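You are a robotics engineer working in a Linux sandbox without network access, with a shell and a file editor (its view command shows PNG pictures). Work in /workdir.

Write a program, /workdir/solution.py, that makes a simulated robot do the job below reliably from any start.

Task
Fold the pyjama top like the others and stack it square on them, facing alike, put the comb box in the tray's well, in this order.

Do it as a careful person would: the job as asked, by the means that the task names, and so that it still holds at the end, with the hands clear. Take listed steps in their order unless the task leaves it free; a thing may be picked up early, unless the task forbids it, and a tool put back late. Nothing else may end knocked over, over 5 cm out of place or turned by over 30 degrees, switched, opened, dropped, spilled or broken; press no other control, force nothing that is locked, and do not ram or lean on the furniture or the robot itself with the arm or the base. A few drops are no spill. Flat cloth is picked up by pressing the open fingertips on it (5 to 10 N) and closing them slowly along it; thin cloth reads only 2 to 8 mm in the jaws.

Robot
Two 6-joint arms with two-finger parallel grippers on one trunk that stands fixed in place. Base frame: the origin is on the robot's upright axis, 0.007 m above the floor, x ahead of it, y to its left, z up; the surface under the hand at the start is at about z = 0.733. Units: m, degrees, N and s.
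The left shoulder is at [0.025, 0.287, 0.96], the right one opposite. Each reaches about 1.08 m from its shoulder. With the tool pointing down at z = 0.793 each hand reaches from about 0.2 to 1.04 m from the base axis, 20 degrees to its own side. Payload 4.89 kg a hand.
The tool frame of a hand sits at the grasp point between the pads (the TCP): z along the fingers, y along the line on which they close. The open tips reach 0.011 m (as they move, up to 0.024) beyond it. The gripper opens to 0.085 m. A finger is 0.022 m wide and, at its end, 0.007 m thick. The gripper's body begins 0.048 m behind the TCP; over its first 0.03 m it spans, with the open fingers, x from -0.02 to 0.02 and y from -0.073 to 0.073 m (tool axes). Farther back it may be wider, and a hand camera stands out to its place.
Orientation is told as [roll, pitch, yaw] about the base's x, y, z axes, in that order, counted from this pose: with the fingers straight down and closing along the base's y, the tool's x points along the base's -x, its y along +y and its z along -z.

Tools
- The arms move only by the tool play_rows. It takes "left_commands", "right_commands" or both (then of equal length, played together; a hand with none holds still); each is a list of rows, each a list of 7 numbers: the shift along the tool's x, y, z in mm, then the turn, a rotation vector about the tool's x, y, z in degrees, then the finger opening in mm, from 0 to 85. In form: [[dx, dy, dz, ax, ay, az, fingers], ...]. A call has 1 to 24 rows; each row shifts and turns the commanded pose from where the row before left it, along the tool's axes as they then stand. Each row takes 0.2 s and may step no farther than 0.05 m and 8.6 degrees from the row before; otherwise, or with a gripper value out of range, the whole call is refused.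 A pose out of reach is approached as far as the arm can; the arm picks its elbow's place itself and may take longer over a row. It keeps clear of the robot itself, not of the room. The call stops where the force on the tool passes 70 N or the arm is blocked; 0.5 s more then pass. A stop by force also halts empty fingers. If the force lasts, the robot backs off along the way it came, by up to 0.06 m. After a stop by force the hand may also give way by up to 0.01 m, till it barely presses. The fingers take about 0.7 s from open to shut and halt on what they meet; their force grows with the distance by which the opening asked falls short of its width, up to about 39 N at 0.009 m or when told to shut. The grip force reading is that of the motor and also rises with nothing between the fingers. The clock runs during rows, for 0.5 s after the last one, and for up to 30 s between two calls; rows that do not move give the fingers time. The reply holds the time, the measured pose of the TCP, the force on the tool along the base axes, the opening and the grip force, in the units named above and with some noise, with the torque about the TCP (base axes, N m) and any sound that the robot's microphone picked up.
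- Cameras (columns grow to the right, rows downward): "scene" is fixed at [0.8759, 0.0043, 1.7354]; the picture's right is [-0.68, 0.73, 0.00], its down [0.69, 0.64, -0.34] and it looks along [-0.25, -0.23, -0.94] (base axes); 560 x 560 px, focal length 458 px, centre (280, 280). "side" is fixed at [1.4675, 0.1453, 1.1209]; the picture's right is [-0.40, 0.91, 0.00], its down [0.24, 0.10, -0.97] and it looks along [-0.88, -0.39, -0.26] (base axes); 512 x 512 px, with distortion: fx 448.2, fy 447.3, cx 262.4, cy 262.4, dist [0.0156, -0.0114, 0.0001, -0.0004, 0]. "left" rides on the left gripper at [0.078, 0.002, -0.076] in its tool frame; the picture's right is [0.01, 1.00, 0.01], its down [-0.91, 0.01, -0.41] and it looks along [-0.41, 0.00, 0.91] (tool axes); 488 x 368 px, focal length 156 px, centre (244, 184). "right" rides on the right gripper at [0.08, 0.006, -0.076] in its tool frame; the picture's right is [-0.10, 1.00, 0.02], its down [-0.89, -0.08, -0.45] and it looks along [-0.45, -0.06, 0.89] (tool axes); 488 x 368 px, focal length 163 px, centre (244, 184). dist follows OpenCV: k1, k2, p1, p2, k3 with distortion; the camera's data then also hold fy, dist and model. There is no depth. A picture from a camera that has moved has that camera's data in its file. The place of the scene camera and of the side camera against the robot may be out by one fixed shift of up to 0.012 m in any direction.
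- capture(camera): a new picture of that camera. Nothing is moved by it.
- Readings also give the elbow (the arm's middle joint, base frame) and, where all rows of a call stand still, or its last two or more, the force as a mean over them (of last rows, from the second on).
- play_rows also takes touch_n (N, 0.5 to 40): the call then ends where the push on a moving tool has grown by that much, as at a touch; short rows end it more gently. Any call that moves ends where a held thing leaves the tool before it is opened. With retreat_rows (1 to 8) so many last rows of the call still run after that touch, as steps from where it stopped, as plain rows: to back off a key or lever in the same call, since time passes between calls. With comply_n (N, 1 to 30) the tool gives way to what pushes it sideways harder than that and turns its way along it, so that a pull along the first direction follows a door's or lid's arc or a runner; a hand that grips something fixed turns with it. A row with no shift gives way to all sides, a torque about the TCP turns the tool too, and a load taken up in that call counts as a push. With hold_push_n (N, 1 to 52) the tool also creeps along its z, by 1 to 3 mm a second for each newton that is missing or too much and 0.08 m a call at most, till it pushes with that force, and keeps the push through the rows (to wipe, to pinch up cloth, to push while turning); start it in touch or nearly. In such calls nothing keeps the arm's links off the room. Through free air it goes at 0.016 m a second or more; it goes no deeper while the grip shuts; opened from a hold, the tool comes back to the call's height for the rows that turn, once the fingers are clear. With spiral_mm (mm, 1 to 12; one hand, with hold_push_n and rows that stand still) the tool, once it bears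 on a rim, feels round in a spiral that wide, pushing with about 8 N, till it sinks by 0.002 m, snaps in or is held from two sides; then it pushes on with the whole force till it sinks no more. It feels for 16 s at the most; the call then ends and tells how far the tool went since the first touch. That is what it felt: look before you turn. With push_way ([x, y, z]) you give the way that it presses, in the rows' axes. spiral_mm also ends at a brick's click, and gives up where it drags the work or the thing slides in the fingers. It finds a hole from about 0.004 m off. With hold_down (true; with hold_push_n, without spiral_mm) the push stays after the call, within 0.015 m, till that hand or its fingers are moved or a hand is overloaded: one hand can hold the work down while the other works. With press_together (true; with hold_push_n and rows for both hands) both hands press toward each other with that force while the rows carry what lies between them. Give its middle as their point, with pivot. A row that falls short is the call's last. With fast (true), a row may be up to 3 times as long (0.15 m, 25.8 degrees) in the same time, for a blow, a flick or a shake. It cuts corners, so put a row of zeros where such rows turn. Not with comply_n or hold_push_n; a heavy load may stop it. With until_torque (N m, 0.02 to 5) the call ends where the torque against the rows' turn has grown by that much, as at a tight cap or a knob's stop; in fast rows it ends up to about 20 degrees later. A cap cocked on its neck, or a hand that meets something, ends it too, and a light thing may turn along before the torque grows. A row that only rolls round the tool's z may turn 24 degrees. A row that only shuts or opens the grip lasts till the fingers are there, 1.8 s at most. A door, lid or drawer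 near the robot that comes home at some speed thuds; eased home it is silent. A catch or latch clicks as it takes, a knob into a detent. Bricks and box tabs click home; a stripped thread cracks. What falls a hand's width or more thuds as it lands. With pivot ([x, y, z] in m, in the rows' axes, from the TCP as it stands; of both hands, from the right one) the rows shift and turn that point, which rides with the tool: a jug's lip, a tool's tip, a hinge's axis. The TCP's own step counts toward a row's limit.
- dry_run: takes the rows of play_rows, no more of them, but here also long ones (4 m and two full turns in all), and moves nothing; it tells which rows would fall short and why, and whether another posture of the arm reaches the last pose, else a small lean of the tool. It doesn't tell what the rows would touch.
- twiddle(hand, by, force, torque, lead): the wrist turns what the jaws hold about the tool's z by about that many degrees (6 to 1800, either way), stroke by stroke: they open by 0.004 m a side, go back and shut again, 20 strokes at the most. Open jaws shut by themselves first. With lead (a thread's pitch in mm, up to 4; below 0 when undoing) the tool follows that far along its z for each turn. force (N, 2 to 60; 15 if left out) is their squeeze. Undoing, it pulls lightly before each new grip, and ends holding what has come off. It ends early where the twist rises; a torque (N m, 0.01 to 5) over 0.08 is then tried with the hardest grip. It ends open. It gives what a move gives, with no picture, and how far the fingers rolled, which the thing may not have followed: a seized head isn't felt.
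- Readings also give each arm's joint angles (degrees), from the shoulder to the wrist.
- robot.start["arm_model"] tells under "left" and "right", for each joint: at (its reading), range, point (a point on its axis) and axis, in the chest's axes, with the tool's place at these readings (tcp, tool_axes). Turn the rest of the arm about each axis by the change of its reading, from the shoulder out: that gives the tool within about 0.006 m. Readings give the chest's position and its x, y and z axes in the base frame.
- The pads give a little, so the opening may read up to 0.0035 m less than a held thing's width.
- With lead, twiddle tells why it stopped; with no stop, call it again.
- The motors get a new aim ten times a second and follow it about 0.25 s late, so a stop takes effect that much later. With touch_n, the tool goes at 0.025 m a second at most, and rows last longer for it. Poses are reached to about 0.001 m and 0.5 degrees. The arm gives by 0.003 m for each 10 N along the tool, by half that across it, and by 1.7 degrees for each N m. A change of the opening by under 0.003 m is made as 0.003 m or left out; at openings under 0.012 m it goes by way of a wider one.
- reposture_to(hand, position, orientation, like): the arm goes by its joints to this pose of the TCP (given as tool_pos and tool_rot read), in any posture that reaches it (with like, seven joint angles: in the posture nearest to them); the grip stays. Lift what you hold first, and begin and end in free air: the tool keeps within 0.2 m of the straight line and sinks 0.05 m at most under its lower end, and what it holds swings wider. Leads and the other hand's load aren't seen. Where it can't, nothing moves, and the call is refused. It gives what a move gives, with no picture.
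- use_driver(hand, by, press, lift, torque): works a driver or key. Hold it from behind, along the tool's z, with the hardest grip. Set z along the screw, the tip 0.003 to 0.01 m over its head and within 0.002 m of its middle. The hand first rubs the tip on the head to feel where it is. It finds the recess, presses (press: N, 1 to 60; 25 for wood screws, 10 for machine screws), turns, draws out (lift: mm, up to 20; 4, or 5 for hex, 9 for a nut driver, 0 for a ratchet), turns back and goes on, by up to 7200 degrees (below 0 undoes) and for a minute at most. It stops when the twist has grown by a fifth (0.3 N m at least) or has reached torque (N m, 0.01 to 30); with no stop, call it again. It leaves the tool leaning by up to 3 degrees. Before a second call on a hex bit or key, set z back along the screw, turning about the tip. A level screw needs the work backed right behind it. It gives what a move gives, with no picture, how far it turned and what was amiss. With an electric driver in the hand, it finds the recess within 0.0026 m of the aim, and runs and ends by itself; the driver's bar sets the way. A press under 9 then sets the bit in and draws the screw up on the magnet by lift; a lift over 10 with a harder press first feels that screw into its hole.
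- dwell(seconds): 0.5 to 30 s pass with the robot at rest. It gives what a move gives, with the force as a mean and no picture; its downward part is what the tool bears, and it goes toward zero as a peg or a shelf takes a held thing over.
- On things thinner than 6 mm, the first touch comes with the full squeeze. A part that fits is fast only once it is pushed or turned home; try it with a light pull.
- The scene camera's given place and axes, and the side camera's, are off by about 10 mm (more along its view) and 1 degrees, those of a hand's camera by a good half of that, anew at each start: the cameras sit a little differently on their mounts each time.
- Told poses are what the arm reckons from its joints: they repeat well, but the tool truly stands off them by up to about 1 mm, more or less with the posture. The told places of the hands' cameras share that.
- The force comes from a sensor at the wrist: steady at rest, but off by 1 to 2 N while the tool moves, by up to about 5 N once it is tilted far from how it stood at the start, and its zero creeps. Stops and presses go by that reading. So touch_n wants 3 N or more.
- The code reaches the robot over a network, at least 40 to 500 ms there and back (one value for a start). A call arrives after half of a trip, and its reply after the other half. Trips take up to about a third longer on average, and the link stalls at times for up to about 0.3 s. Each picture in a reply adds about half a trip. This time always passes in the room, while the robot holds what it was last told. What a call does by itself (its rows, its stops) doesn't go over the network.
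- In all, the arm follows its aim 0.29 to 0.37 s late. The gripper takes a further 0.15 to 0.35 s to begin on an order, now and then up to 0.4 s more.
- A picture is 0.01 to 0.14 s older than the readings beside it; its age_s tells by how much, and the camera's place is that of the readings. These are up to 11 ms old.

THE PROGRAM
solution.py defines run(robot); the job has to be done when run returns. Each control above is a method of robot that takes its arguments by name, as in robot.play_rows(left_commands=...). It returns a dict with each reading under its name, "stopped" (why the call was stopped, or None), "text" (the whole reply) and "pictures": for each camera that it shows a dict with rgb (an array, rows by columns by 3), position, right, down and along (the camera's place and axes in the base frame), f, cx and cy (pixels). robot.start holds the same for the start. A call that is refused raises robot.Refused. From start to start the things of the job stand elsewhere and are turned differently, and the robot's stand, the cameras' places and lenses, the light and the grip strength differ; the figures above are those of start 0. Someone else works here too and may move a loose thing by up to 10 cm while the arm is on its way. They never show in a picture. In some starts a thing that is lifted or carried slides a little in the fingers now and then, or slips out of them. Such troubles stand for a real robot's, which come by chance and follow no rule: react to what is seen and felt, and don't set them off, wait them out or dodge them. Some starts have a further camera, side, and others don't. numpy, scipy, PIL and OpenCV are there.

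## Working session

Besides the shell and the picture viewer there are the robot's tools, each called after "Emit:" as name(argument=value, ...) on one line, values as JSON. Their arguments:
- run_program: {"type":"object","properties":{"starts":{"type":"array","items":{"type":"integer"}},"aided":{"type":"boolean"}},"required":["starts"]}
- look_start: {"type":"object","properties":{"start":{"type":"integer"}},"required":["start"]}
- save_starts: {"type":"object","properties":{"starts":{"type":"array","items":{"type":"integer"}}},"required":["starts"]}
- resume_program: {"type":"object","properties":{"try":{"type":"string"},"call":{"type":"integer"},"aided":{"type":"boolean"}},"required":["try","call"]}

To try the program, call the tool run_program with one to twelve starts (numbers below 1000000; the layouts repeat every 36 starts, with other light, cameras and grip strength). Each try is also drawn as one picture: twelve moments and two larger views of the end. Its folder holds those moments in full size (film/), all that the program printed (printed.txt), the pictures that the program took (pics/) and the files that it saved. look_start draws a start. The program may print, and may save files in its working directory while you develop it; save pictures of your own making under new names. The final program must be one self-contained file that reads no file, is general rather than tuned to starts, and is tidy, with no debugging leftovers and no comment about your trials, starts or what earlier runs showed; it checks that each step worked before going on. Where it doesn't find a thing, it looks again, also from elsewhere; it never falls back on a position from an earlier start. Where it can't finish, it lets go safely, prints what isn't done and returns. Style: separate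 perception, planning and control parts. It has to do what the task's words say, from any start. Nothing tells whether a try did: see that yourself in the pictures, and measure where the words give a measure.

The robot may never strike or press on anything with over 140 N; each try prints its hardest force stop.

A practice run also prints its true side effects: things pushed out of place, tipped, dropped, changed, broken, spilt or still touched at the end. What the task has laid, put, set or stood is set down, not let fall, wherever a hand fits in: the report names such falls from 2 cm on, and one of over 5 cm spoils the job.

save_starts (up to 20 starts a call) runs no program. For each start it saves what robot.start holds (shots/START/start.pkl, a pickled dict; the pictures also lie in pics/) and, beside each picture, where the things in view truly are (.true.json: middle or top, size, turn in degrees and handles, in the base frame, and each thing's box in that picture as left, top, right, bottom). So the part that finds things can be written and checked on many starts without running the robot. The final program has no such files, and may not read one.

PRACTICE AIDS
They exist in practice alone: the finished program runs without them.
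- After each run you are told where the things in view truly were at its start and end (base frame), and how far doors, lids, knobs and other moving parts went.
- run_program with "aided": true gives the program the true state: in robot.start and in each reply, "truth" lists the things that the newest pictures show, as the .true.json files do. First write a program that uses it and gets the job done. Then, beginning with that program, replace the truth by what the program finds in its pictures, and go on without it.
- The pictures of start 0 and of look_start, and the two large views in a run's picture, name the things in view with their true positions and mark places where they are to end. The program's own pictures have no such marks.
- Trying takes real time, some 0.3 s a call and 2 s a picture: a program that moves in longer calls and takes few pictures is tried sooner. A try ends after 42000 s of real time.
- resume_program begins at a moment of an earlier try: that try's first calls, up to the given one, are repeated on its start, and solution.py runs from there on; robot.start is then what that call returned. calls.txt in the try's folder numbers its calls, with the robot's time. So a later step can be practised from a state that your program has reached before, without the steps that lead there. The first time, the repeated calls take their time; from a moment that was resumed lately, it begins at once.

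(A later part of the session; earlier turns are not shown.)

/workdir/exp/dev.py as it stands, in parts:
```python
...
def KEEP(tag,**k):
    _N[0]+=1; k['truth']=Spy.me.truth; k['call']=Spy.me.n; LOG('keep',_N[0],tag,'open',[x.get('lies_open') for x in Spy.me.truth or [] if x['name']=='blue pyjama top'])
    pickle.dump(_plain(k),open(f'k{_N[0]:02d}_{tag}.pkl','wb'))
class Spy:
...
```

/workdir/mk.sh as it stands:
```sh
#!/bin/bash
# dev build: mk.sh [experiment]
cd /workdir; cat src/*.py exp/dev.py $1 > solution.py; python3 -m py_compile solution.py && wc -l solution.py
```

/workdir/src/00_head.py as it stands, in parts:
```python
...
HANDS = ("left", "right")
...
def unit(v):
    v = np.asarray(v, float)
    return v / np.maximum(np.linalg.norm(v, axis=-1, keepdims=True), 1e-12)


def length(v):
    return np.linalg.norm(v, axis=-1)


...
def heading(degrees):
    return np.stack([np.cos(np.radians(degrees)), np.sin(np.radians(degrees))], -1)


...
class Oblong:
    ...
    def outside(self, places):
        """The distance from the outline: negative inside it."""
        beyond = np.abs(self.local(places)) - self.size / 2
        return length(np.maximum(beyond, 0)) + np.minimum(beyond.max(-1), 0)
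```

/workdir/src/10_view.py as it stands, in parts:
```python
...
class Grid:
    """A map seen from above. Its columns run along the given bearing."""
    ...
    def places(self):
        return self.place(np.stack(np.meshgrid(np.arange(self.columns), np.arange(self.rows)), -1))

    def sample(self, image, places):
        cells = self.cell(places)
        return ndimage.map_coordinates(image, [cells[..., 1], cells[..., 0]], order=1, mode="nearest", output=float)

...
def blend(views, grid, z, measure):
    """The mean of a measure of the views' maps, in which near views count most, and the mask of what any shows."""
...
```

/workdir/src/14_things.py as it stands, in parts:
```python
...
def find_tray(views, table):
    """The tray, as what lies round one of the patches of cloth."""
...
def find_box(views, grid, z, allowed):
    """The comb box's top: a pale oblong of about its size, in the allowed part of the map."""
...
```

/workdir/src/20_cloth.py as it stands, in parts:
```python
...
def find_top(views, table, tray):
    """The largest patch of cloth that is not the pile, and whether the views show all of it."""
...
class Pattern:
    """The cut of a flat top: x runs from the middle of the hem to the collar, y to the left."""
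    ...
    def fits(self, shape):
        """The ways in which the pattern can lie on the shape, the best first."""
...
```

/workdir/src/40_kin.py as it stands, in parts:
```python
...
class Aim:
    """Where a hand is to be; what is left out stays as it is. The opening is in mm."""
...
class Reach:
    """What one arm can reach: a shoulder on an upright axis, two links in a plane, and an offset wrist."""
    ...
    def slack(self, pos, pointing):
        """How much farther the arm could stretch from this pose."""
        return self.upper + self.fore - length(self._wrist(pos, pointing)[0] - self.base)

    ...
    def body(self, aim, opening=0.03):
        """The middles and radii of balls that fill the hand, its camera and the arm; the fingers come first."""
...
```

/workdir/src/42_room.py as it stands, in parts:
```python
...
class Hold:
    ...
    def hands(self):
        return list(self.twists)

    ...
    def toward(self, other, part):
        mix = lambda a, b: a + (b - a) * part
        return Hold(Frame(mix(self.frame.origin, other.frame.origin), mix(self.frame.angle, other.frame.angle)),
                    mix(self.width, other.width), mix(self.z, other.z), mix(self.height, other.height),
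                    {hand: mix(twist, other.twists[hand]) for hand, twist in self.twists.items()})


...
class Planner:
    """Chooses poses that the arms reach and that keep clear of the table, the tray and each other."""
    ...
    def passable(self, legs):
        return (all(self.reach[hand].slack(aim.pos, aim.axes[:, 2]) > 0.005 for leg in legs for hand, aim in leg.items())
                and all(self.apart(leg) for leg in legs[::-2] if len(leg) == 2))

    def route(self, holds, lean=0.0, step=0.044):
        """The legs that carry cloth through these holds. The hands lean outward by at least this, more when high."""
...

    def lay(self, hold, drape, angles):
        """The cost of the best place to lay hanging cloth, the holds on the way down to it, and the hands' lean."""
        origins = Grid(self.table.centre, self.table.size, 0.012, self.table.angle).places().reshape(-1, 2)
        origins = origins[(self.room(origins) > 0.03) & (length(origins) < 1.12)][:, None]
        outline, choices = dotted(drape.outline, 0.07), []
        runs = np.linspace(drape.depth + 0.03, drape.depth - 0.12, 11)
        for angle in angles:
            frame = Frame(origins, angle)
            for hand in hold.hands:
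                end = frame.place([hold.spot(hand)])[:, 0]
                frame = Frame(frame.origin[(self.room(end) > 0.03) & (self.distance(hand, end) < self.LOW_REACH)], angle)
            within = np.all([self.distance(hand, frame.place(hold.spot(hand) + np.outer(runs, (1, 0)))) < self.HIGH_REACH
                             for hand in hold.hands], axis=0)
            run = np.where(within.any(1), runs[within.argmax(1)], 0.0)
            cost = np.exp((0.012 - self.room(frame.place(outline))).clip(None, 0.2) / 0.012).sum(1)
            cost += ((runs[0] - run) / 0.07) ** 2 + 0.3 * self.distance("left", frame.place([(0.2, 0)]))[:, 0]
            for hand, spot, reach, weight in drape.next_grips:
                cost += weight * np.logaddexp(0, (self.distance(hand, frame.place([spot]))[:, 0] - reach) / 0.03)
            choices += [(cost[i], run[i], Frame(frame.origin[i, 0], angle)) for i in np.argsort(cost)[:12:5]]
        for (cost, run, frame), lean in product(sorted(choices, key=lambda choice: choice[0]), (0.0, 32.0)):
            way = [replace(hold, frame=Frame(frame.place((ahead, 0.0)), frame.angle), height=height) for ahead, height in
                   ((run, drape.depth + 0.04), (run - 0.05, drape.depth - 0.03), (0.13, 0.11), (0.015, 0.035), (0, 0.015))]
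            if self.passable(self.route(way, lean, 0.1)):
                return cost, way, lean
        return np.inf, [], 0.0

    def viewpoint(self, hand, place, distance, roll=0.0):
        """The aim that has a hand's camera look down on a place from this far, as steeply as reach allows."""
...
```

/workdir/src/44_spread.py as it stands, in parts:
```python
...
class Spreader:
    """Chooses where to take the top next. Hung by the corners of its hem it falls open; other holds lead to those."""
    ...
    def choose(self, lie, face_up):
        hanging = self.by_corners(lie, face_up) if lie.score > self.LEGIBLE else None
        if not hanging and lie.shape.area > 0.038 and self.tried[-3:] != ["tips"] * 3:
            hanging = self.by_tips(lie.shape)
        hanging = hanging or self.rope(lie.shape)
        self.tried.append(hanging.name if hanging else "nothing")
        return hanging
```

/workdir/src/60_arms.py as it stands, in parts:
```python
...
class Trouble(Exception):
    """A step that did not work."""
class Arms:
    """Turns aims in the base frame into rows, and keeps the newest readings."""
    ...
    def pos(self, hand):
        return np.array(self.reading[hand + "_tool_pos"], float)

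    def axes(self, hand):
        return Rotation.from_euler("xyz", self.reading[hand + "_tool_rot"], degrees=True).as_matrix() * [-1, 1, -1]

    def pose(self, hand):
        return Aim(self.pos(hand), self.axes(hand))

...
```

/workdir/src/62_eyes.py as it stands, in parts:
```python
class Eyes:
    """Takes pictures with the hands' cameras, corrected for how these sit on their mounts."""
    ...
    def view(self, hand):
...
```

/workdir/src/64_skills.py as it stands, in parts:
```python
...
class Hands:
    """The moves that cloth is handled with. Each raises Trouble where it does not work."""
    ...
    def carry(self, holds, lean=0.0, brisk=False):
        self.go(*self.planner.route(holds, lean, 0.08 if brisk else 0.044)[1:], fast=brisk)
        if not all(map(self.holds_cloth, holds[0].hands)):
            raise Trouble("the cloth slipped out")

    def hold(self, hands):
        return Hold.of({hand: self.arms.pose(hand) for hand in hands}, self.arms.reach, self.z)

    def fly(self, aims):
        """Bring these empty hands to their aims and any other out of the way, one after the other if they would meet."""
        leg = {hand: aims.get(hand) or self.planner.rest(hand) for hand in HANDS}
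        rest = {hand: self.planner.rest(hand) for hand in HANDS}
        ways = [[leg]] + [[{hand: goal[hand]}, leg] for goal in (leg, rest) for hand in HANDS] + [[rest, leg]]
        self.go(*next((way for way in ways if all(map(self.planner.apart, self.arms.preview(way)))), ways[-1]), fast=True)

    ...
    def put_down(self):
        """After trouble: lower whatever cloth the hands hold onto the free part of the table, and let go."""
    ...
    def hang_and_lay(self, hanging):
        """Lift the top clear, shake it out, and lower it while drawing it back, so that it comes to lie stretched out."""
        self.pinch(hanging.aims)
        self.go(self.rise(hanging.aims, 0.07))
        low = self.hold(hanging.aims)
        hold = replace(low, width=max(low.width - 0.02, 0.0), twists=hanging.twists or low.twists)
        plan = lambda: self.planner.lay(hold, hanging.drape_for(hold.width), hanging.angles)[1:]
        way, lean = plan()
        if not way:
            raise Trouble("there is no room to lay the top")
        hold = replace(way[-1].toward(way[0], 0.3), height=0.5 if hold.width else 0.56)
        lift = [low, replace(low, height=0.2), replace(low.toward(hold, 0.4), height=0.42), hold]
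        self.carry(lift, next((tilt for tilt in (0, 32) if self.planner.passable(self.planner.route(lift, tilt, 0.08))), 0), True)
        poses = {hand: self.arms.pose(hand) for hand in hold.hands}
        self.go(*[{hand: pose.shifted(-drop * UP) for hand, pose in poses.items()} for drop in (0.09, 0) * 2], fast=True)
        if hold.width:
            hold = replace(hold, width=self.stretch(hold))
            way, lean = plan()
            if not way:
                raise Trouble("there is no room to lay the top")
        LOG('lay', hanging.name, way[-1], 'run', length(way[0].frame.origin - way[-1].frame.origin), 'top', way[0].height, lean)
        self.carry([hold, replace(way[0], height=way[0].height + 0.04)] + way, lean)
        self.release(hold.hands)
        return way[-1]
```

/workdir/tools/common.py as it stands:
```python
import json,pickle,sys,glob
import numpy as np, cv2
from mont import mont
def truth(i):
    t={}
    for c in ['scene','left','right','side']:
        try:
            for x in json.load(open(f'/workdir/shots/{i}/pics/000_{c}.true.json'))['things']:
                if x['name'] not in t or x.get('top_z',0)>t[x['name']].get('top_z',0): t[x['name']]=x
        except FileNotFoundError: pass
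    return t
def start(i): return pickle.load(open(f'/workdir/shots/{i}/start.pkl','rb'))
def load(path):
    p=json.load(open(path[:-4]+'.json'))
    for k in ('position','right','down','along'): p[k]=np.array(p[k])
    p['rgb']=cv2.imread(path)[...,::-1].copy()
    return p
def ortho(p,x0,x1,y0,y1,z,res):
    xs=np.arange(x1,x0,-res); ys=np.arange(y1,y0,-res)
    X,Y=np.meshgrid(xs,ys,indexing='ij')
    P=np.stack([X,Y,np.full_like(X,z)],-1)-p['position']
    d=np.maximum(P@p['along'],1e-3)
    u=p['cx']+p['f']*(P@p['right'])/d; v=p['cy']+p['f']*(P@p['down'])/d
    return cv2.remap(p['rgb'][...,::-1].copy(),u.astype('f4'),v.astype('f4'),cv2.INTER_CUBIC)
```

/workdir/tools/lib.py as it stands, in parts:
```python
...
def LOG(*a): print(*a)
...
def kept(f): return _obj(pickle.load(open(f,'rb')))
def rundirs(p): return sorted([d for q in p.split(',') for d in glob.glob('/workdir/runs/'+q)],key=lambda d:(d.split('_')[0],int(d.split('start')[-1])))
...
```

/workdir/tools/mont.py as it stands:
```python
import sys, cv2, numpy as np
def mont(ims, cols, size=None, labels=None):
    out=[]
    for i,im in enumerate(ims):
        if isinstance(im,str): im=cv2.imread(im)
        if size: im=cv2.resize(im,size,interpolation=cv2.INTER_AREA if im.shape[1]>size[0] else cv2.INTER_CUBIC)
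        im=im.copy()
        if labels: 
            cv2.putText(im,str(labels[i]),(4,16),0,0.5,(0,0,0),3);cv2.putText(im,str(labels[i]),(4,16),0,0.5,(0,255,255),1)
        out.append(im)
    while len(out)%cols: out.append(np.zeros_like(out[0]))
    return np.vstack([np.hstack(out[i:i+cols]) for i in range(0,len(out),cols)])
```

```bash
cd /workdir; cat >> src/20_cloth.py <<'E'

    def edge(self, start, way):
        """Where a line from a spot of the pattern, in one of its directions, leaves the cloth; in the pattern's frame."""
        line = np.asarray(start) + np.outer(np.arange(0, 0.3, 0.001), unit(way))
        return line[np.argmax(self.shape.grid.sample(self.shape.depth, self.frame.place(line)) < 0)]

    def collar(self):
        """The middle of the collar's edge, unless that end is turned over."""
        spot = self.edge((0.25, 0.0), (1, 0))
        return spot if spot[0] > 0.34 else None


def neckline(views, lie, z):
    """How clearly the front's deep, round neckline shows below the collar's edge."""
    grid = Grid(lie.frame.place(lie.collar()), 0.26, 0.001, lie.frame.angle)
    shade = blend(views, grid, z + 0.004, _bands)[0]
    arc = heading(np.linspace(115, 245, 27))
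    marks = [-grid.sample(shade, lie.frame.place(lie.collar() + arc * (depth, width) + (0, aside)))
             for depth, width, aside in product(np.arange(0.038, 0.066, 0.003), (0.044, 0.05, 0.056), np.arange(-0.024, 0.025, 0.003))]
    return np.max(np.percentile(marks, 30, axis=1))
E
cat > src/80_job.py <<'E'


# =====================================================================================
# The job
# =====================================================================================

class Job:
    """The steps of the job. Each looks first, and looks again to see that it worked."""

    def __init__(self, robot):
        self.arms = Arms(robot)
        self.eyes = Eyes(self.arms)
        self.pattern = Pattern()

    def survey(self):
        views = self.eyes.survey()
        self.table = self.eyes.table
        tray = find_tray(views, self.table)
        grid = Grid(self.table.centre, self.table.size - 0.02, 0.002, self.table.angle)
        box = find_box(views, grid, self.table.z, tray.rim.outside(grid.places()) > 0.005)
        self.planner = Planner(self.arms.reach, self.table, tray, box)
        self.hands = Hands(self.arms, self.planner)
        KEEP('survey', views=views, table=self.table, tray=tray, box=box, errors=self.eyes.errors)
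        return find_top(views, self.table, tray)[0].centre

    def look(self, place, distance, hand="left", roll=0.0):
        self.hands.fly({hand: self.planner.viewpoint(hand, place, distance, roll)})
        return self.eyes.view(hand)

    def look_at_top(self, place):
        views = []
        for distance, roll in ((0.45, 0), (0.53, 0), (0.53, 60), (0.53, -60)):
            views.append(self.look(place, distance, roll=roll))
            shape, whole = find_top(views, self.table, self.planner.tray)
            if whole:
                break
            place = shape.centre if shape else place
        if not shape:
            raise Trouble("the top is not on the table")
        KEEP('look', views=views)
        return shape

    def face_up(self, lie):
        if lie.score < 0.55 or lie.collar() is None:
            return None
        views = [self.look(lie.frame.place((0.32, 0.0)), 0.24)]
        clarity = neckline(views, lie, self.table.z)
        KEEP('neck', views=views, frame=lie.frame, clarity=clarity)
        return bool(clarity > 0.012)

    def spread(self, place):
        spreader = Spreader(self.planner)
        for _ in range(8):
            lie = self.pattern.fits(self.look_at_top(place))[0]
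            face_up = self.face_up(lie)
            LOG('area', lie.shape.area, 'score', lie.score, 'face up', face_up, lie.frame)
            if spreader.tried[-1:] == ["hem"] and lie.score > 0.8 and face_up is False:
                return lie
            hanging = spreader.choose(lie, face_up)
            try:
                place = self.hands.hang_and_lay(hanging).frame.place((0.18, 0.0))
            except Trouble as trouble:
                LOG('TROUBLE', trouble)
                self.hands.put_down()
                place = lie.shape.centre
E
cat > exp/e11.py <<'E'

def run(robot):
    job=Job(Spy(robot)); lie=job.spread(job.survey()); LOG('DONE',bool(lie))
E
./mk.sh exp/e11.py
cd tools; cat > fake.py <<'E'
# kinematic stand-in for the robot, to catch slips in the code before a run
from lib import *
import lib
S0=pickle.load(open('/workdir/shots/0/start.pkl','rb'))
class Fake:
    class Refused(Exception): pass
    def __init__(s):
        s.start=dict(S0); s.r=dict(S0,text='',stopped=None); s.rows=0; s.reach={h:Reach(S0['arm_model'][h],np.array(S0['chest position'])) for h in HANDS}; s.bad=[]
    def play_rows(s,**k):
        A={h:Aim(np.array(s.r[h+'_tool_pos']),Rotation.from_euler("xyz", s.r[h + "_tool_rot"], degrees=True).as_matrix() * [-1, 1, -1]) for h in HANDS}
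        hs=[h for h in HANDS if h+'_commands' in k]; n=len(k[hs[0]+'_commands']); s.rows+=n
        for i in range(n):
            for h in hs:
                r=np.array(k[h+'_commands'][i]); a=A[h]
                if 'touch_n' in k and len(hs)==2: r[:6]*=17/n/max(length(r[:3]),1)
                A[h]=a=Aim(a.pos+a.axes@r[:3]/1000,a.axes@Rotation.from_rotvec(r[3:6],degrees=True).as_matrix())
                s.r[h+'_grip_width']=max(r[6]/1000,.002)
                if s.reach[h].slack(a.pos,a.axes[:,2])<0: s.bad.append(('reach',h,a.pos))
                if abs(s.reach[h].roll(a.pos,a.axes))>174: s.bad.append(('roll',h,a.pos))
            (one, r1), (other, r2) = (s.reach[h].body(A[h]) for h in HANDS); d=(length(one[:, None] - other) - r1[:, None] - r2).min()
            if d<.02: s.bad.append(('meet',round(d,3),A['left'].pos,A['right'].pos))
        for h in HANDS: s.r[h+'_tool_pos']=A[h].pos.tolist(); s.r[h+'_tool_rot']=Rotation.from_matrix(A[h].axes*[-1,1,-1]).as_euler('xyz',degrees=True).tolist()
        return dict(s.r)
    def dwell(s,**k): return dict(s.r)
lib.SAY=lambda a:None
if __name__=='__main__':
    lib.DBG=lib.LOG=lambda *a,**k:None
    PAT=Pattern()
    for d in rundirs(sys.argv[1]):
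        S=kept(glob.glob(d+'/k*_survey.pkl')[0]); tab,tray=S['table'],S['tray']
        for f in sorted(glob.glob(d+'/k*_look.pkl')):
            R=Fake(); arms=Arms(R); P=Planner(arms.reach,tab,tray); H=Hands(arms,P); t=time.time()
            s,_=find_top(kept(f)['views'],tab,tray); lie=PAT.fits(s)[0]; H.fly({'left':P.viewpoint('left',s.centre,.45)})
            hg=Spreader(P).choose(lie,None); t1=time.time(); w=H.hang_and_lay(hg); H.fly({'left':P.viewpoint('left',w.frame.place((.18,0)),.45)})
            print(f.split('start')[1][:6],'%.2f'%lie.score,hg.name,w.frame.origin,w.frame.angle,R.rows,'%.1f %.1f'%(t1-t,time.time()-t1),len(R.bad),R.bad[:1])
E
python3 fake.py '011*'
```

```text
1325 solution.py
0/k02_ 0.21 rope [0.804 0.394] -100 62 0.2 0.2 0 []
0/k03_ 0.23 tips [0.742 0.206] -30 67 0.2 0.4 0 []
0/k04_ 0.28 tips [0.679 0.175] -10 72 0.2 0.4 0 []
0/k05_ 0.62 side [0.665 0.152] -10 75 0.5 0.5 0 []
0/k06_ 0.72 side [0.684 0.235] -15 71 0.5 0.5 0 []
0/k07_ 0.26 tips [0.68  0.187] -15 72 0.2 0.5 0 []
2/k02_ 0.20 rope [0.884 0.42 ] -110 64 0.1 0.2 0 []
2/k03_ 0.28 tips [0.723 0.265] -15 69 0.2 0.4 0 []
2/k04_ 0.45 tips [0.723 0.265] -15 67 0.3 0.4 0 []
2/k05_ 0.56 hem [0.747 0.334] -25 72 0.6 0.5 0 []
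2/k06_ 0.40 sleeves [0.731 0.24 ] -15 74 0.4 0.4 0 []
2/k07_ 0.41 tips [0.723 0.265] -15 69 0.6 0.4 0 []
2/k08_ 0.47 side [0.741 0.299] -25 77 0.5 0.5 0 []
5/k02_ 0.24 rope [0.76  0.263] -90 62 0.1 0.3 0 []
5/k03_ 0.25 tips [0.692 0.02 ] -5 67 0.2 0.4 0 []
5/k04_ 0.32 tips [0.712 0.052] -20 64 0.1 0.4 0 []
6/k02_ 0.26 rope [0.809 0.444] -100 63 0.1 0.3 0 []
7/k02_ 0.20 rope [0.8   0.375] -100 64 0.2 0.3 0 []
7/k03_ 0.38 tips [0.72  0.186] -25 67 0.5 0.6 0 []
7/k04_ 0.39 sleeves [0.657 0.117] -5 85 0.6 0.7 0 []
7/k05_ 0.43 sleeves [0.834 0.337] -85 69 0.5 0.6 2 [('meet', np.float64(0.017), array([1.03 , 0.345, 0.824]), array([0.621, 0.32 , 0.825]))]
7/k06_ 0.55 hem [0.685 0.223] -15 74 1.1 0.8 0 []
9/k02_ 0.23 rope [0.791 0.405] -100 62 0.2 0.4 0 []
9/k03_ 0.29 tips [0.675 0.205] -15 67 0.2 0.6 0 []
9/k04_ 0.26 rope [0.791 0.405] -100 63 0.2 0.4 0 []
21/k02 0.20 rope [0.803 0.451] -100 63 0.2 0.3 0 []
21/k03 0.23 tips [0.748 0.285] -30 64 0.2 0.5 0 []
21/k04 0.25 tips [0.748 0.285] -30 73 0.2 0.5 0 []
21/k05 0.66 side [0.673 0.229] -10 79 0.6 0.6 0 []
26/k02 0.23 rope [0.785 0.46 ] -100 63 0.2 0.3 0 []
26/k03 0.29 tips [0.78  0.376] -60 67 0.3 0.5 0 []
26/k04 0.33 tips [0.779 0.388] -60 68 0.2 0.4 0 []
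26/k05 0.34 tips [0.739 0.432] -55 73 0.3 0.5 0 []
27/k02 0.23 rope [0.886 0.456] -110 64 0.2 0.3 0 []
27/k03 0.47 tips [0.75  0.297] -20 67 0.5 0.4 0 []
27/k04 0.27 tips [0.764 0.306] -25 73 0.3 0.3 0 []
27/k05 0.45 side [0.754 0.32 ] -25 74 0.4 0.4 0 []
27/k06 0.71 side [0.722 0.277] -15 74 0.4 0.4 0 []
27/k07 0.46 sleeves [0.76  0.283] -20 65 0.4 0.3 0 []
27/k08 0.37 sleeves [0.76  0.283] -20 67 0.5 0.5 0 []
28/k02 0.20 rope [0.781 0.556] -110 63 0.2 0.3 0 []
28/k03 0.34 tips [0.695 0.459] -50 74 0.2 0.4 0 []
28/k04 0.30 tips [0.642 0.47 ] -35 71 0.2 0.4 0 []
28/k05 0.32 tips [0.651 0.484] -40 75 0.2 0.5 0 []
28/k06 0.90 hem [0.638 0.58 ] -50 77 0.4 0.6 11 [('meet', np.float64(0.007), array([0.818, 0.468, 1.2  ]), array([0.609, 0.33 , 1.199]))]
28/k07 0.97 hem [0.653 0.572] -55 77 0.6 0.5 0 []
28/k08 0.26 tips [0.718 0.465] -55 72 0.4 0.4 0 []
```

```bash
cd /workdir; python3 - <<'E'
s=open('src/42_room.py').read()
s=s.replace("for leg in legs[::-2] if len(leg) == 2","for leg in legs if len(leg) == 2").replace("self.route(way, lean, 0.1)","self.route(way, lean, 0.06)")
s=s.replace('''    def lay(self, hold''','''    def lift(self, low, high):
        """The holds from a pinch up to where the cloth hangs clear, and the hands' lean. Up first, if the arms allow."""
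        ways = [([low, replace(low.toward(high, early), height=0.2), replace(low.toward(high, late), height=0.42), high], lean)
                for (early, late), lean in product(((0, 0.4), (0.3, 0.8), (0.6, 1.0)), (0.0, 32.0))]
        return next((way for way in ways if self.passable(self.route(*way, 0.08))), ways[-1])

    def lay(self, hold''')
open('src/42_room.py','w').write(s)
s=open('src/64_skills.py').read()
a=s.index("        lift = [low"); b=s.index("        poses = {hand: self.arms.pose(hand) for hand in hold.hands}")
s=s[:a]+"        self.carry(*self.planner.lift(low, hold), brisk=True)\n"+s[b:]
open('src/64_skills.py','w').write(s)
E
./mk.sh exp/e11.py; cd tools; python3 fake.py '011_start7,011_start28' | awk '$(NF-1)!=0'
```

```text
1330 solution.py
7/k05_ 0.43 sleeves [0.834 0.337] -85 69 0.5 0.7 2 [('meet', np.float64(0.017), array([1.03 , 0.345, 0.824]), array([0.621, 0.32 , 0.825]))]
28/k06 0.90 hem [0.638 0.58 ] -50 79 0.6 0.8 15 [('meet', np.float64(0.007), array([0.818, 0.468, 0.953]), array([0.609, 0.33 , 0.952]))]
```

Emit:
run_program(starts=[0,2,5,6,7,9,11,17,21,26,27,28], aided=true)

```text
start 0: the program ran to its end; ended at 179 s after 67 calls; force stops 0; side effects: none; picture: runs/013_start0/film.png
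truly, at the start (base frame, m): blue pyjama top middle [0.811, 0.022, 0.762], its own corners (two of the hem, then the upper outer ends) [[0.714, -0.001, 0.736], [0.818, -0.013, 0.735], [0.806, -0.059, 0.772], [0.797, 0.125, 0.734]], the middle of its top edge [0.919, 0.048, 0.744], 23% lying open; comb box middle [0.91, -0.487, 0.742], turned -94.0 degrees; tray's well top [0.721, -0.231, 0.738], turned -95.0 degrees
truly, at the end (base frame, m): blue pyjama top middle [0.847, 0.187, 0.739], its own corners (two of the hem, then the upper outer ends) [[0.635, 0.119, 0.738], [0.699, 0.352, 0.75], [0.972, 0.295, 0.734], [0.875, 0.06, 0.734]], the middle of its top edge [1.017, 0.129, 0.736], 84% lying open; comb box middle [0.91, -0.487, 0.742], turned -94.0 degrees; tray's well top [0.721, -0.231, 0.738], turned -95.0 degrees; bamboo tray middle [0.854, -0.241, 0.743], turned -95.0 degrees; folded pyjama top middle [0.887, -0.242, 0.767]; folded pyjama top middle [0.89, -0.245, 0.748]

start 2: the program ran to its end; ended at 282 s after 127 calls; force stops 0; side effects: none; picture: runs/013_start2/film.png
truly, at the start (base frame, m): blue pyjama top middle [0.793, 0.105, 0.762], its own corners (two of the hem, then the upper outer ends) [[0.705, 0.119, 0.732], [0.743, 0.079, 0.732], [0.854, 0.147, 0.732], [0.707, 0.177, 0.732]], the middle of its top edge [0.807, 0.185, 0.738], 23% lying open; comb box middle [0.867, -0.437, 0.74], turned -111.0 degrees; tray's well top [0.828, -0.105, 0.735], turned -132.0 degrees; bamboo tray middle [0.926, -0.193, 0.74], turned -132.0 degrees; folded pyjama top middle [0.951, -0.213, 0.764]
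truly, at the end (base frame, m): blue pyjama top middle [0.847, 0.211, 0.736], its own corners (two of the hem, then the upper outer ends) [[0.959, 0.022, 0.733], [1.066, 0.264, 0.742], [0.85, 0.441, 0.747], [0.664, 0.088, 0.739]], the middle of its top edge [0.825, 0.21, 0.737], 71% lying open; comb box middle [0.867, -0.437, 0.74], turned -111.0 degrees; tray's well top [0.828, -0.105, 0.735], turned -132.0 degrees; bamboo tray middle [0.926, -0.193, 0.74], turned -132.0 degrees; folded pyjama top middle [0.951, -0.213, 0.764]; folded pyjama top middle [0.952, -0.217, 0.745]

start 5: the program ran to its end; ended at 190 s after 73 calls; force stops 0; side effects: none; picture: runs/013_start5/film.png
truly, at the start (base frame, m): blue pyjama top middle [0.751, -0.108, 0.767], its own corners (two of the hem, then the upper outer ends) [[0.794, -0.021, 0.748], [0.708, -0.119, 0.757], [0.692, -0.069, 0.774], [0.765, -0.17, 0.743]], the middle of its top edge [0.636, -0.157, 0.752], 21% lying open; comb box middle [0.729, -0.665, 0.751], turned -112.0 degrees; tray's well top [0.647, -0.368, 0.747], turned -102.0 degrees; bamboo tray middle [0.776, -0.397, 0.752], turned -102.0 degrees; folded pyjama top middle [0.808, -0.402, 0.776]; folded pyjama top middle [0.811, -0.405, 0.756]
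truly, at the end (base frame, m): blue pyjama top middle [0.847, 0.077, 0.747], its own corners (two of the hem, then the upper outer ends) [[0.632, 0.005, 0.753], [0.697, 0.25, 0.744], [0.949, 0.187, 0.743], [0.89, -0.116, 0.749]], the middle of its top edge [1.021, 0.039, 0.743], 84% lying open; comb box middle [0.729, -0.665, 0.751], turned -112.0 degrees; tray's well top [0.647, -0.368, 0.747], turned -102.0 degrees; folded pyjama top middle [0.808, -0.402, 0.776]; bamboo tray middle [0.776, -0.397, 0.752], turned -102.0 degrees; folded pyjama top middle [0.811, -0.405, 0.756]

start 6: the program ran to its end; ended at 308 s after 119 calls; force stops 0; side effects: none; picture: runs/013_start6/film.png
truly, at the start (base frame, m): blue pyjama top middle [0.788, 0.1, 0.764], its own corners (two of the hem, then the upper outer ends) [[0.854, 0.169, 0.735], [0.796, 0.079, 0.734], [0.738, 0.142, 0.733], [0.815, 0.008, 0.74]], the middle of its top edge [0.676, 0.058, 0.749], 24% lying open; comb box middle [0.967, -0.425, 0.741], turned -78.0 degrees; tray's well top [0.766, -0.176, 0.737], turned -78.0 degrees; bamboo tray middle [0.901, -0.149, 0.742], turned -78.0 degrees; folded pyjama top middle [0.933, -0.14, 0.766]; folded pyjama top middle [0.937, -0.142, 0.747]
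truly, at the end (base frame, m): blue pyjama top middle [0.874, 0.267, 0.737], its own corners (two of the hem, then the upper outer ends) [[0.756, 0.481, 0.742], [0.651, 0.239, 0.737], [0.887, 0.099, 0.735], [1.014, 0.38, 0.733]], the middle of its top edge [1.034, 0.187, 0.734], 93% lying open; comb box middle [0.967, -0.425, 0.741], turned -78.0 degrees; tray's well top [0.766, -0.176, 0.737], turned -78.0 degrees

start 7: the program ran to its end; ended at 274 s after 120 calls; force stops 0; side effects: none; picture: runs/013_start7/film.png
truly, at the start (base frame, m): blue pyjama top middle [0.814, 0.097, 0.764], its own corners (two of the hem, then the upper outer ends) [[0.911, 0.125, 0.734], [0.82, 0.132, 0.732], [0.748, 0.172, 0.734], [0.844, 0.001, 0.732]], the middle of its top edge [0.718, 0.061, 0.741], 23% lying open; comb box middle [0.895, -0.512, 0.739], turned -88.0 degrees; tray's well top [0.705, -0.257, 0.735], turned -87.0 degrees
truly, at the end (base frame, m): blue pyjama top middle [0.839, 0.239, 0.736], its own corners (two of the hem, then the upper outer ends) [[0.734, 0.401, 0.759], [0.629, 0.178, 0.757], [0.848, 0.063, 0.732], [0.946, 0.353, 0.731]], the middle of its top edge [1.004, 0.184, 0.732], 83% lying open; comb box middle [0.895, -0.512, 0.739], turned -88.0 degrees; tray's well top [0.705, -0.257, 0.735], turned -87.0 degrees

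start 9: the program ran to its end; ended at 203 s after 84 calls; force stops 0; side effects: none; picture: runs/013_start9/film.png
truly, at the start (base frame, m): blue pyjama top middle [0.808, 0.076, 0.755], its own corners (two of the hem, then the upper outer ends) [[0.876, 0.084, 0.747], [0.861, 0.128, 0.746], [0.785, 0.191, 0.731], [0.896, 0.005, 0.731]], the middle of its top edge [0.763, 0.091, 0.732], 23% lying open; comb box middle [0.883, -0.524, 0.739], turned -102.0 degrees; tray's well top [0.76, -0.216, 0.735], turned -109.0 degrees; folded pyjama top middle [0.91, -0.265, 0.764]; bamboo tray middle [0.88, -0.257, 0.74], turned -109.0 degrees
truly, at the end (base frame, m): blue pyjama top middle [0.85, 0.222, 0.735], its own corners (two of the hem, then the upper outer ends) [[0.627, 0.149, 0.732], [0.706, 0.394, 0.736], [0.994, 0.296, 0.745], [0.883, 0.071, 0.731]], the middle of its top edge [1.018, 0.183, 0.733], 86% lying open; comb box middle [0.883, -0.524, 0.739], turned -102.0 degrees; tray's well top [0.76, -0.216, 0.735], turned -109.0 degrees; bamboo tray middle [0.88, -0.257, 0.74], turned -109.0 degrees; folded pyjama top middle [0.91, -0.265, 0.764]; folded pyjama top middle [0.913, -0.269, 0.744]

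start 11: the program ran to its end; ended at 268 s after 121 calls; force stops 0; side effects: none; picture: runs/013_start11/film.png
truly, at the start (base frame, m): blue pyjama top middle [0.774, -0.117, 0.774], its own corners (two of the hem, then the upper outer ends) [[0.717, -0.186, 0.748], [0.775, -0.142, 0.747], [0.84, -0.186, 0.746], [0.719, -0.066, 0.746]], the middle of its top edge [0.866, -0.069, 0.759], 21% lying open; comb box middle [0.717, -0.652, 0.754], turned -77.0 degrees; tray's well top [0.712, -0.378, 0.75], turned -108.0 degrees
truly, at the end (base frame, m): blue pyjama top middle [0.822, 0.073, 0.751], its own corners (two of the hem, then the upper outer ends) [[0.603, -0.008, 0.763], [0.67, 0.245, 0.763], [0.933, 0.24, 0.746], [0.856, -0.09, 0.746]], the middle of its top edge [0.992, 0.024, 0.75], 91% lying open; comb box middle [0.717, -0.652, 0.754], turned -77.0 degrees; tray's well top [0.712, -0.378, 0.75], turned -108.0 degrees; bamboo tray middle [0.832, -0.417, 0.755], turned -108.0 degrees; folded pyjama top middle [0.861, -0.424, 0.779]; folded pyjama top middle [0.863, -0.428, 0.759]

start 17: the program ran to its end; ended at 199 s after 87 calls; force stops 0; side effects: none; picture: runs/013_start17/film.png
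truly, at the start (base frame, m): blue pyjama top middle [0.839, 0.135, 0.759], its own corners (two of the hem, then the upper outer ends) [[0.78, 0.065, 0.732], [0.889, 0.104, 0.732], [0.897, 0.094, 0.781], [0.801, 0.218, 0.731]], the middle of its top edge [0.931, 0.216, 0.741], 22% lying open; comb box middle [0.98, -0.469, 0.74], turned -103.0 degrees; tray's well top [0.801, -0.212, 0.735], turned -85.0 degrees
truly, at the end (base frame, m): blue pyjama top middle [0.862, 0.251, 0.735], its own corners (two of the hem, then the upper outer ends) [[0.628, 0.184, 0.735], [0.727, 0.437, 0.742], [0.989, 0.358, 0.731], [0.883, 0.082, 0.731]], the middle of its top edge [1.025, 0.191, 0.732], 91% lying open; comb box middle [0.98, -0.469, 0.74], turned -103.0 degrees; tray's well top [0.801, -0.212, 0.735], turned -85.0 degrees; folded pyjama top middle [0.963, -0.195, 0.764]; folded pyjama top middle [0.967, -0.198, 0.745]; bamboo tray middle [0.931, -0.2, 0.74], turned -85.0 degrees

start 21: the program ran to its end; ended at 136 s after 71 calls; force stops 0; side effects: none; picture: runs/013_start21/film.png
truly, at the start (base frame, m): blue pyjama top middle [0.838, 0.066, 0.765], its own corners (two of the hem, then the upper outer ends) [[0.878, 0.123, 0.745], [0.831, 0.089, 0.759], [0.763, 0.145, 0.747], [0.825, -0.026, 0.745]], the middle of its top edge [0.723, 0.011, 0.752], 25% lying open; comb box middle [0.898, -0.448, 0.753], turned -113.0 degrees; tray's well top [0.742, -0.162, 0.749], turned -84.0 degrees; bamboo tray middle [0.878, -0.148, 0.754], turned -84.0 degrees
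truly, at the end (base frame, m): blue pyjama top middle [0.854, 0.271, 0.75], its own corners (two of the hem, then the upper outer ends) [[0.621, 0.242, 0.762], [0.748, 0.47, 0.759], [0.955, 0.355, 0.744], [0.851, 0.125, 0.744]], the middle of its top edge [1.018, 0.195, 0.746], 84% lying open; comb box middle [0.898, -0.448, 0.753], turned -113.0 degrees; tray's well top [0.742, -0.162, 0.749], turned -84.0 degrees; folded pyjama top middle [0.912, -0.143, 0.778]; folded pyjama top middle [0.915, -0.145, 0.758]; bamboo tray middle [0.878, -0.148, 0.754], turned -84.0 degrees

start 26: the program ran to its end; ended at 321 s after 126 calls; force stops 0; side effects: none; picture: runs/013_start26/film.png
truly, at the start (base frame, m): blue pyjama top middle [0.822, 0.159, 0.765], its own corners (two of the hem, then the upper outer ends) [[0.865, 0.224, 0.736], [0.814, 0.168, 0.744], [0.784, 0.241, 0.739], [0.858, 0.088, 0.736]], the middle of its top edge [0.73, 0.089, 0.748], 21% lying open; comb box middle [0.945, -0.412, 0.743], turned -100.0 degrees; tray's well top [0.762, -0.16, 0.74], turned -66.0 degrees
truly, at the end (base frame, m): blue pyjama top middle [0.721, 0.245, 0.755], its own corners (two of the hem, then the upper outer ends) [[0.762, 0.166, 0.777], [0.67, 0.134, 0.736], [0.702, 0.06, 0.743], [0.783, 0.468, 0.751]], the middle of its top edge [0.779, 0.265, 0.736], 34% lying open; comb box middle [0.945, -0.412, 0.743], turned -100.0 degrees; tray's well top [0.762, -0.16, 0.74], turned -66.0 degrees

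start 27: the program ran to its end; ended at 157 s after 67 calls; force stops 0; side effects: none; picture: runs/013_start27/film.png
truly, at the start (base frame, m): blue pyjama top middle [0.817, 0.108, 0.772], its own corners (two of the hem, then the upper outer ends) [[0.975, 0.153, 0.752], [0.764, 0.111, 0.75], [0.714, 0.169, 0.751], [0.872, 0.029, 0.75]], the middle of its top edge [0.707, 0.07, 0.763], 29% lying open; comb box middle [0.882, -0.48, 0.759], turned -119.0 degrees; tray's well top [0.802, -0.073, 0.755], turned -137.0 degrees
truly, at the end (base frame, m): blue pyjama top middle [0.886, 0.296, 0.756], its own corners (two of the hem, then the upper outer ends) [[0.666, 0.218, 0.763], [0.785, 0.438, 0.767], [1.018, 0.447, 0.75], [0.873, 0.103, 0.75]], the middle of its top edge [1.056, 0.239, 0.752], 87% lying open; comb box middle [0.882, -0.48, 0.759], turned -119.0 degrees; tray's well top [0.802, -0.073, 0.755], turned -137.0 degrees

start 28: the program crashed; ended at 217 s after 85 calls; force stops 0; side effects: none; picture: runs/013_start28/film.png
truly, at the start (base frame, m): blue pyjama top middle [0.762, 0.269, 0.764], its own corners (two of the hem, then the upper outer ends) [[0.765, 0.389, 0.737], [0.778, 0.265, 0.76], [0.703, 0.302, 0.753], [0.813, 0.232, 0.735]], the middle of its top edge [0.667, 0.204, 0.744], 20% lying open; comb box middle [0.94, -0.233, 0.743], turned -43.0 degrees; tray's well top [0.786, -0.002, 0.739], turned -91.0 degrees
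truly, at the end (base frame, m): blue pyjama top middle [0.78, 0.422, 0.74], its own corners (two of the hem, then the upper outer ends) [[0.612, 0.256, 0.736], [0.88, 0.218, 0.744], [0.986, 0.497, 0.761], [0.585, 0.55, 0.735]], the middle of its top edge [0.79, 0.474, 0.736], 77% lying open; comb box middle [0.94, -0.233, 0.743], turned -43.0 degrees; tray's well top [0.786, -0.002, 0.739], turned -91.0 degrees
Traceback (most recent call last):
  File "solution.py", line 1330, in run
    job=Job(Spy(robot)); lie=job.spread(job.survey()); LOG('DONE',bool(lie))
                             ~~~~~~~~~~^^^^^^^^^^^^^^
  File "solution.py", line 1287, in spread
    lie = self.pattern.fits(self.look_at_top(place))[0]
                            ~~~~~~~~~~~~~~~~^^^^^^^
  File "solution.py", line 1266, in look_at_top
    views.append(self.look(place, distance, roll=roll))
                 ~~~~~~~~~^^^^^^^^^^^^^^^^^^^^^^^^^^^^
  File "solution.py", line 1260, in look
    self.hands.fly({hand: self.planner.viewpoint(hand, place, distance, roll)})
    ~~~~~~~~~~~~~~^^^^^^^^^^^^^^^^^^^^^^^^^^^^^^^^^^^^^^^^^^^^^^^^^^^^^^^^^^^^^
  File "solution.py", line 1169, in fly
    self.go(*next((way for way in ways if all(map(self.planner.apart, self.arms.preview(way)))), ways[-1]), fast=True)
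    ~~~~~~~^^^^^^^^^^^^^^^^^^^^^^^^^^^^^^^^^^^^^^^^^^^^^^^^^^^^^^^^^^^^^^^^^^^^^^^^^^^^^^^^^^^^^^^^^^^^^^^^^^^^^^^^^^^
  File "solution.py", line 1151, in go
    raise Trouble(stopped)
<run_path>.Trouble: a pose was out of reach
```

```bash
cd /workdir; ls; wc -l src/*.py exp/*.py tools/*; cat mk.sh
```

```text
__pycache__
exp
mk.sh
pics
runs
shots
solution.py
src
start0
tools
view
   119 src/00_head.py
   139 src/10_view.py
    94 src/12_calib.py
   113 src/14_things.py
   141 src/20_cloth.py
   105 src/40_kin.py
   184 src/42_room.py
   100 src/44_spread.py
   105 src/60_arms.py
    35 src/62_eyes.py
    98 src/64_skills.py
    65 src/80_job.py
    58 exp/base.py
    29 exp/dev.py
    14 exp/e1.py
    19 exp/e10.py
     3 exp/e11.py
    20 exp/e2.py
    36 exp/e3.py
    20 exp/e4.py
    16 exp/e5.py
    15 exp/e6.py
    25 exp/e7.py
    10 exp/e8.py
    38 exp/e9.py
    32 exp/h.py
    14 tools/c1.py
     9 tools/c2.py
    17 tools/c3.py
    15 tools/c4.py
    10 tools/c5.py
    50 tools/cal.pkl
    24 tools/common.py
    35 tools/fake.py
     2 tools/lg.sh
    33 tools/lib.py
    22 tools/looks.py
    12 tools/mont.py
    11 tools/pics.py
    41 tools/tab.py
    25 tools/tables.pkl
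     4 tools/v1.py
  1957 total
#!/bin/bash
# dev build: mk.sh [experiment]
cd /workdir; cat src/*.py exp/dev.py $1 > solution.py; python3 -m py_compile solution.py && wc -l solution.py
```

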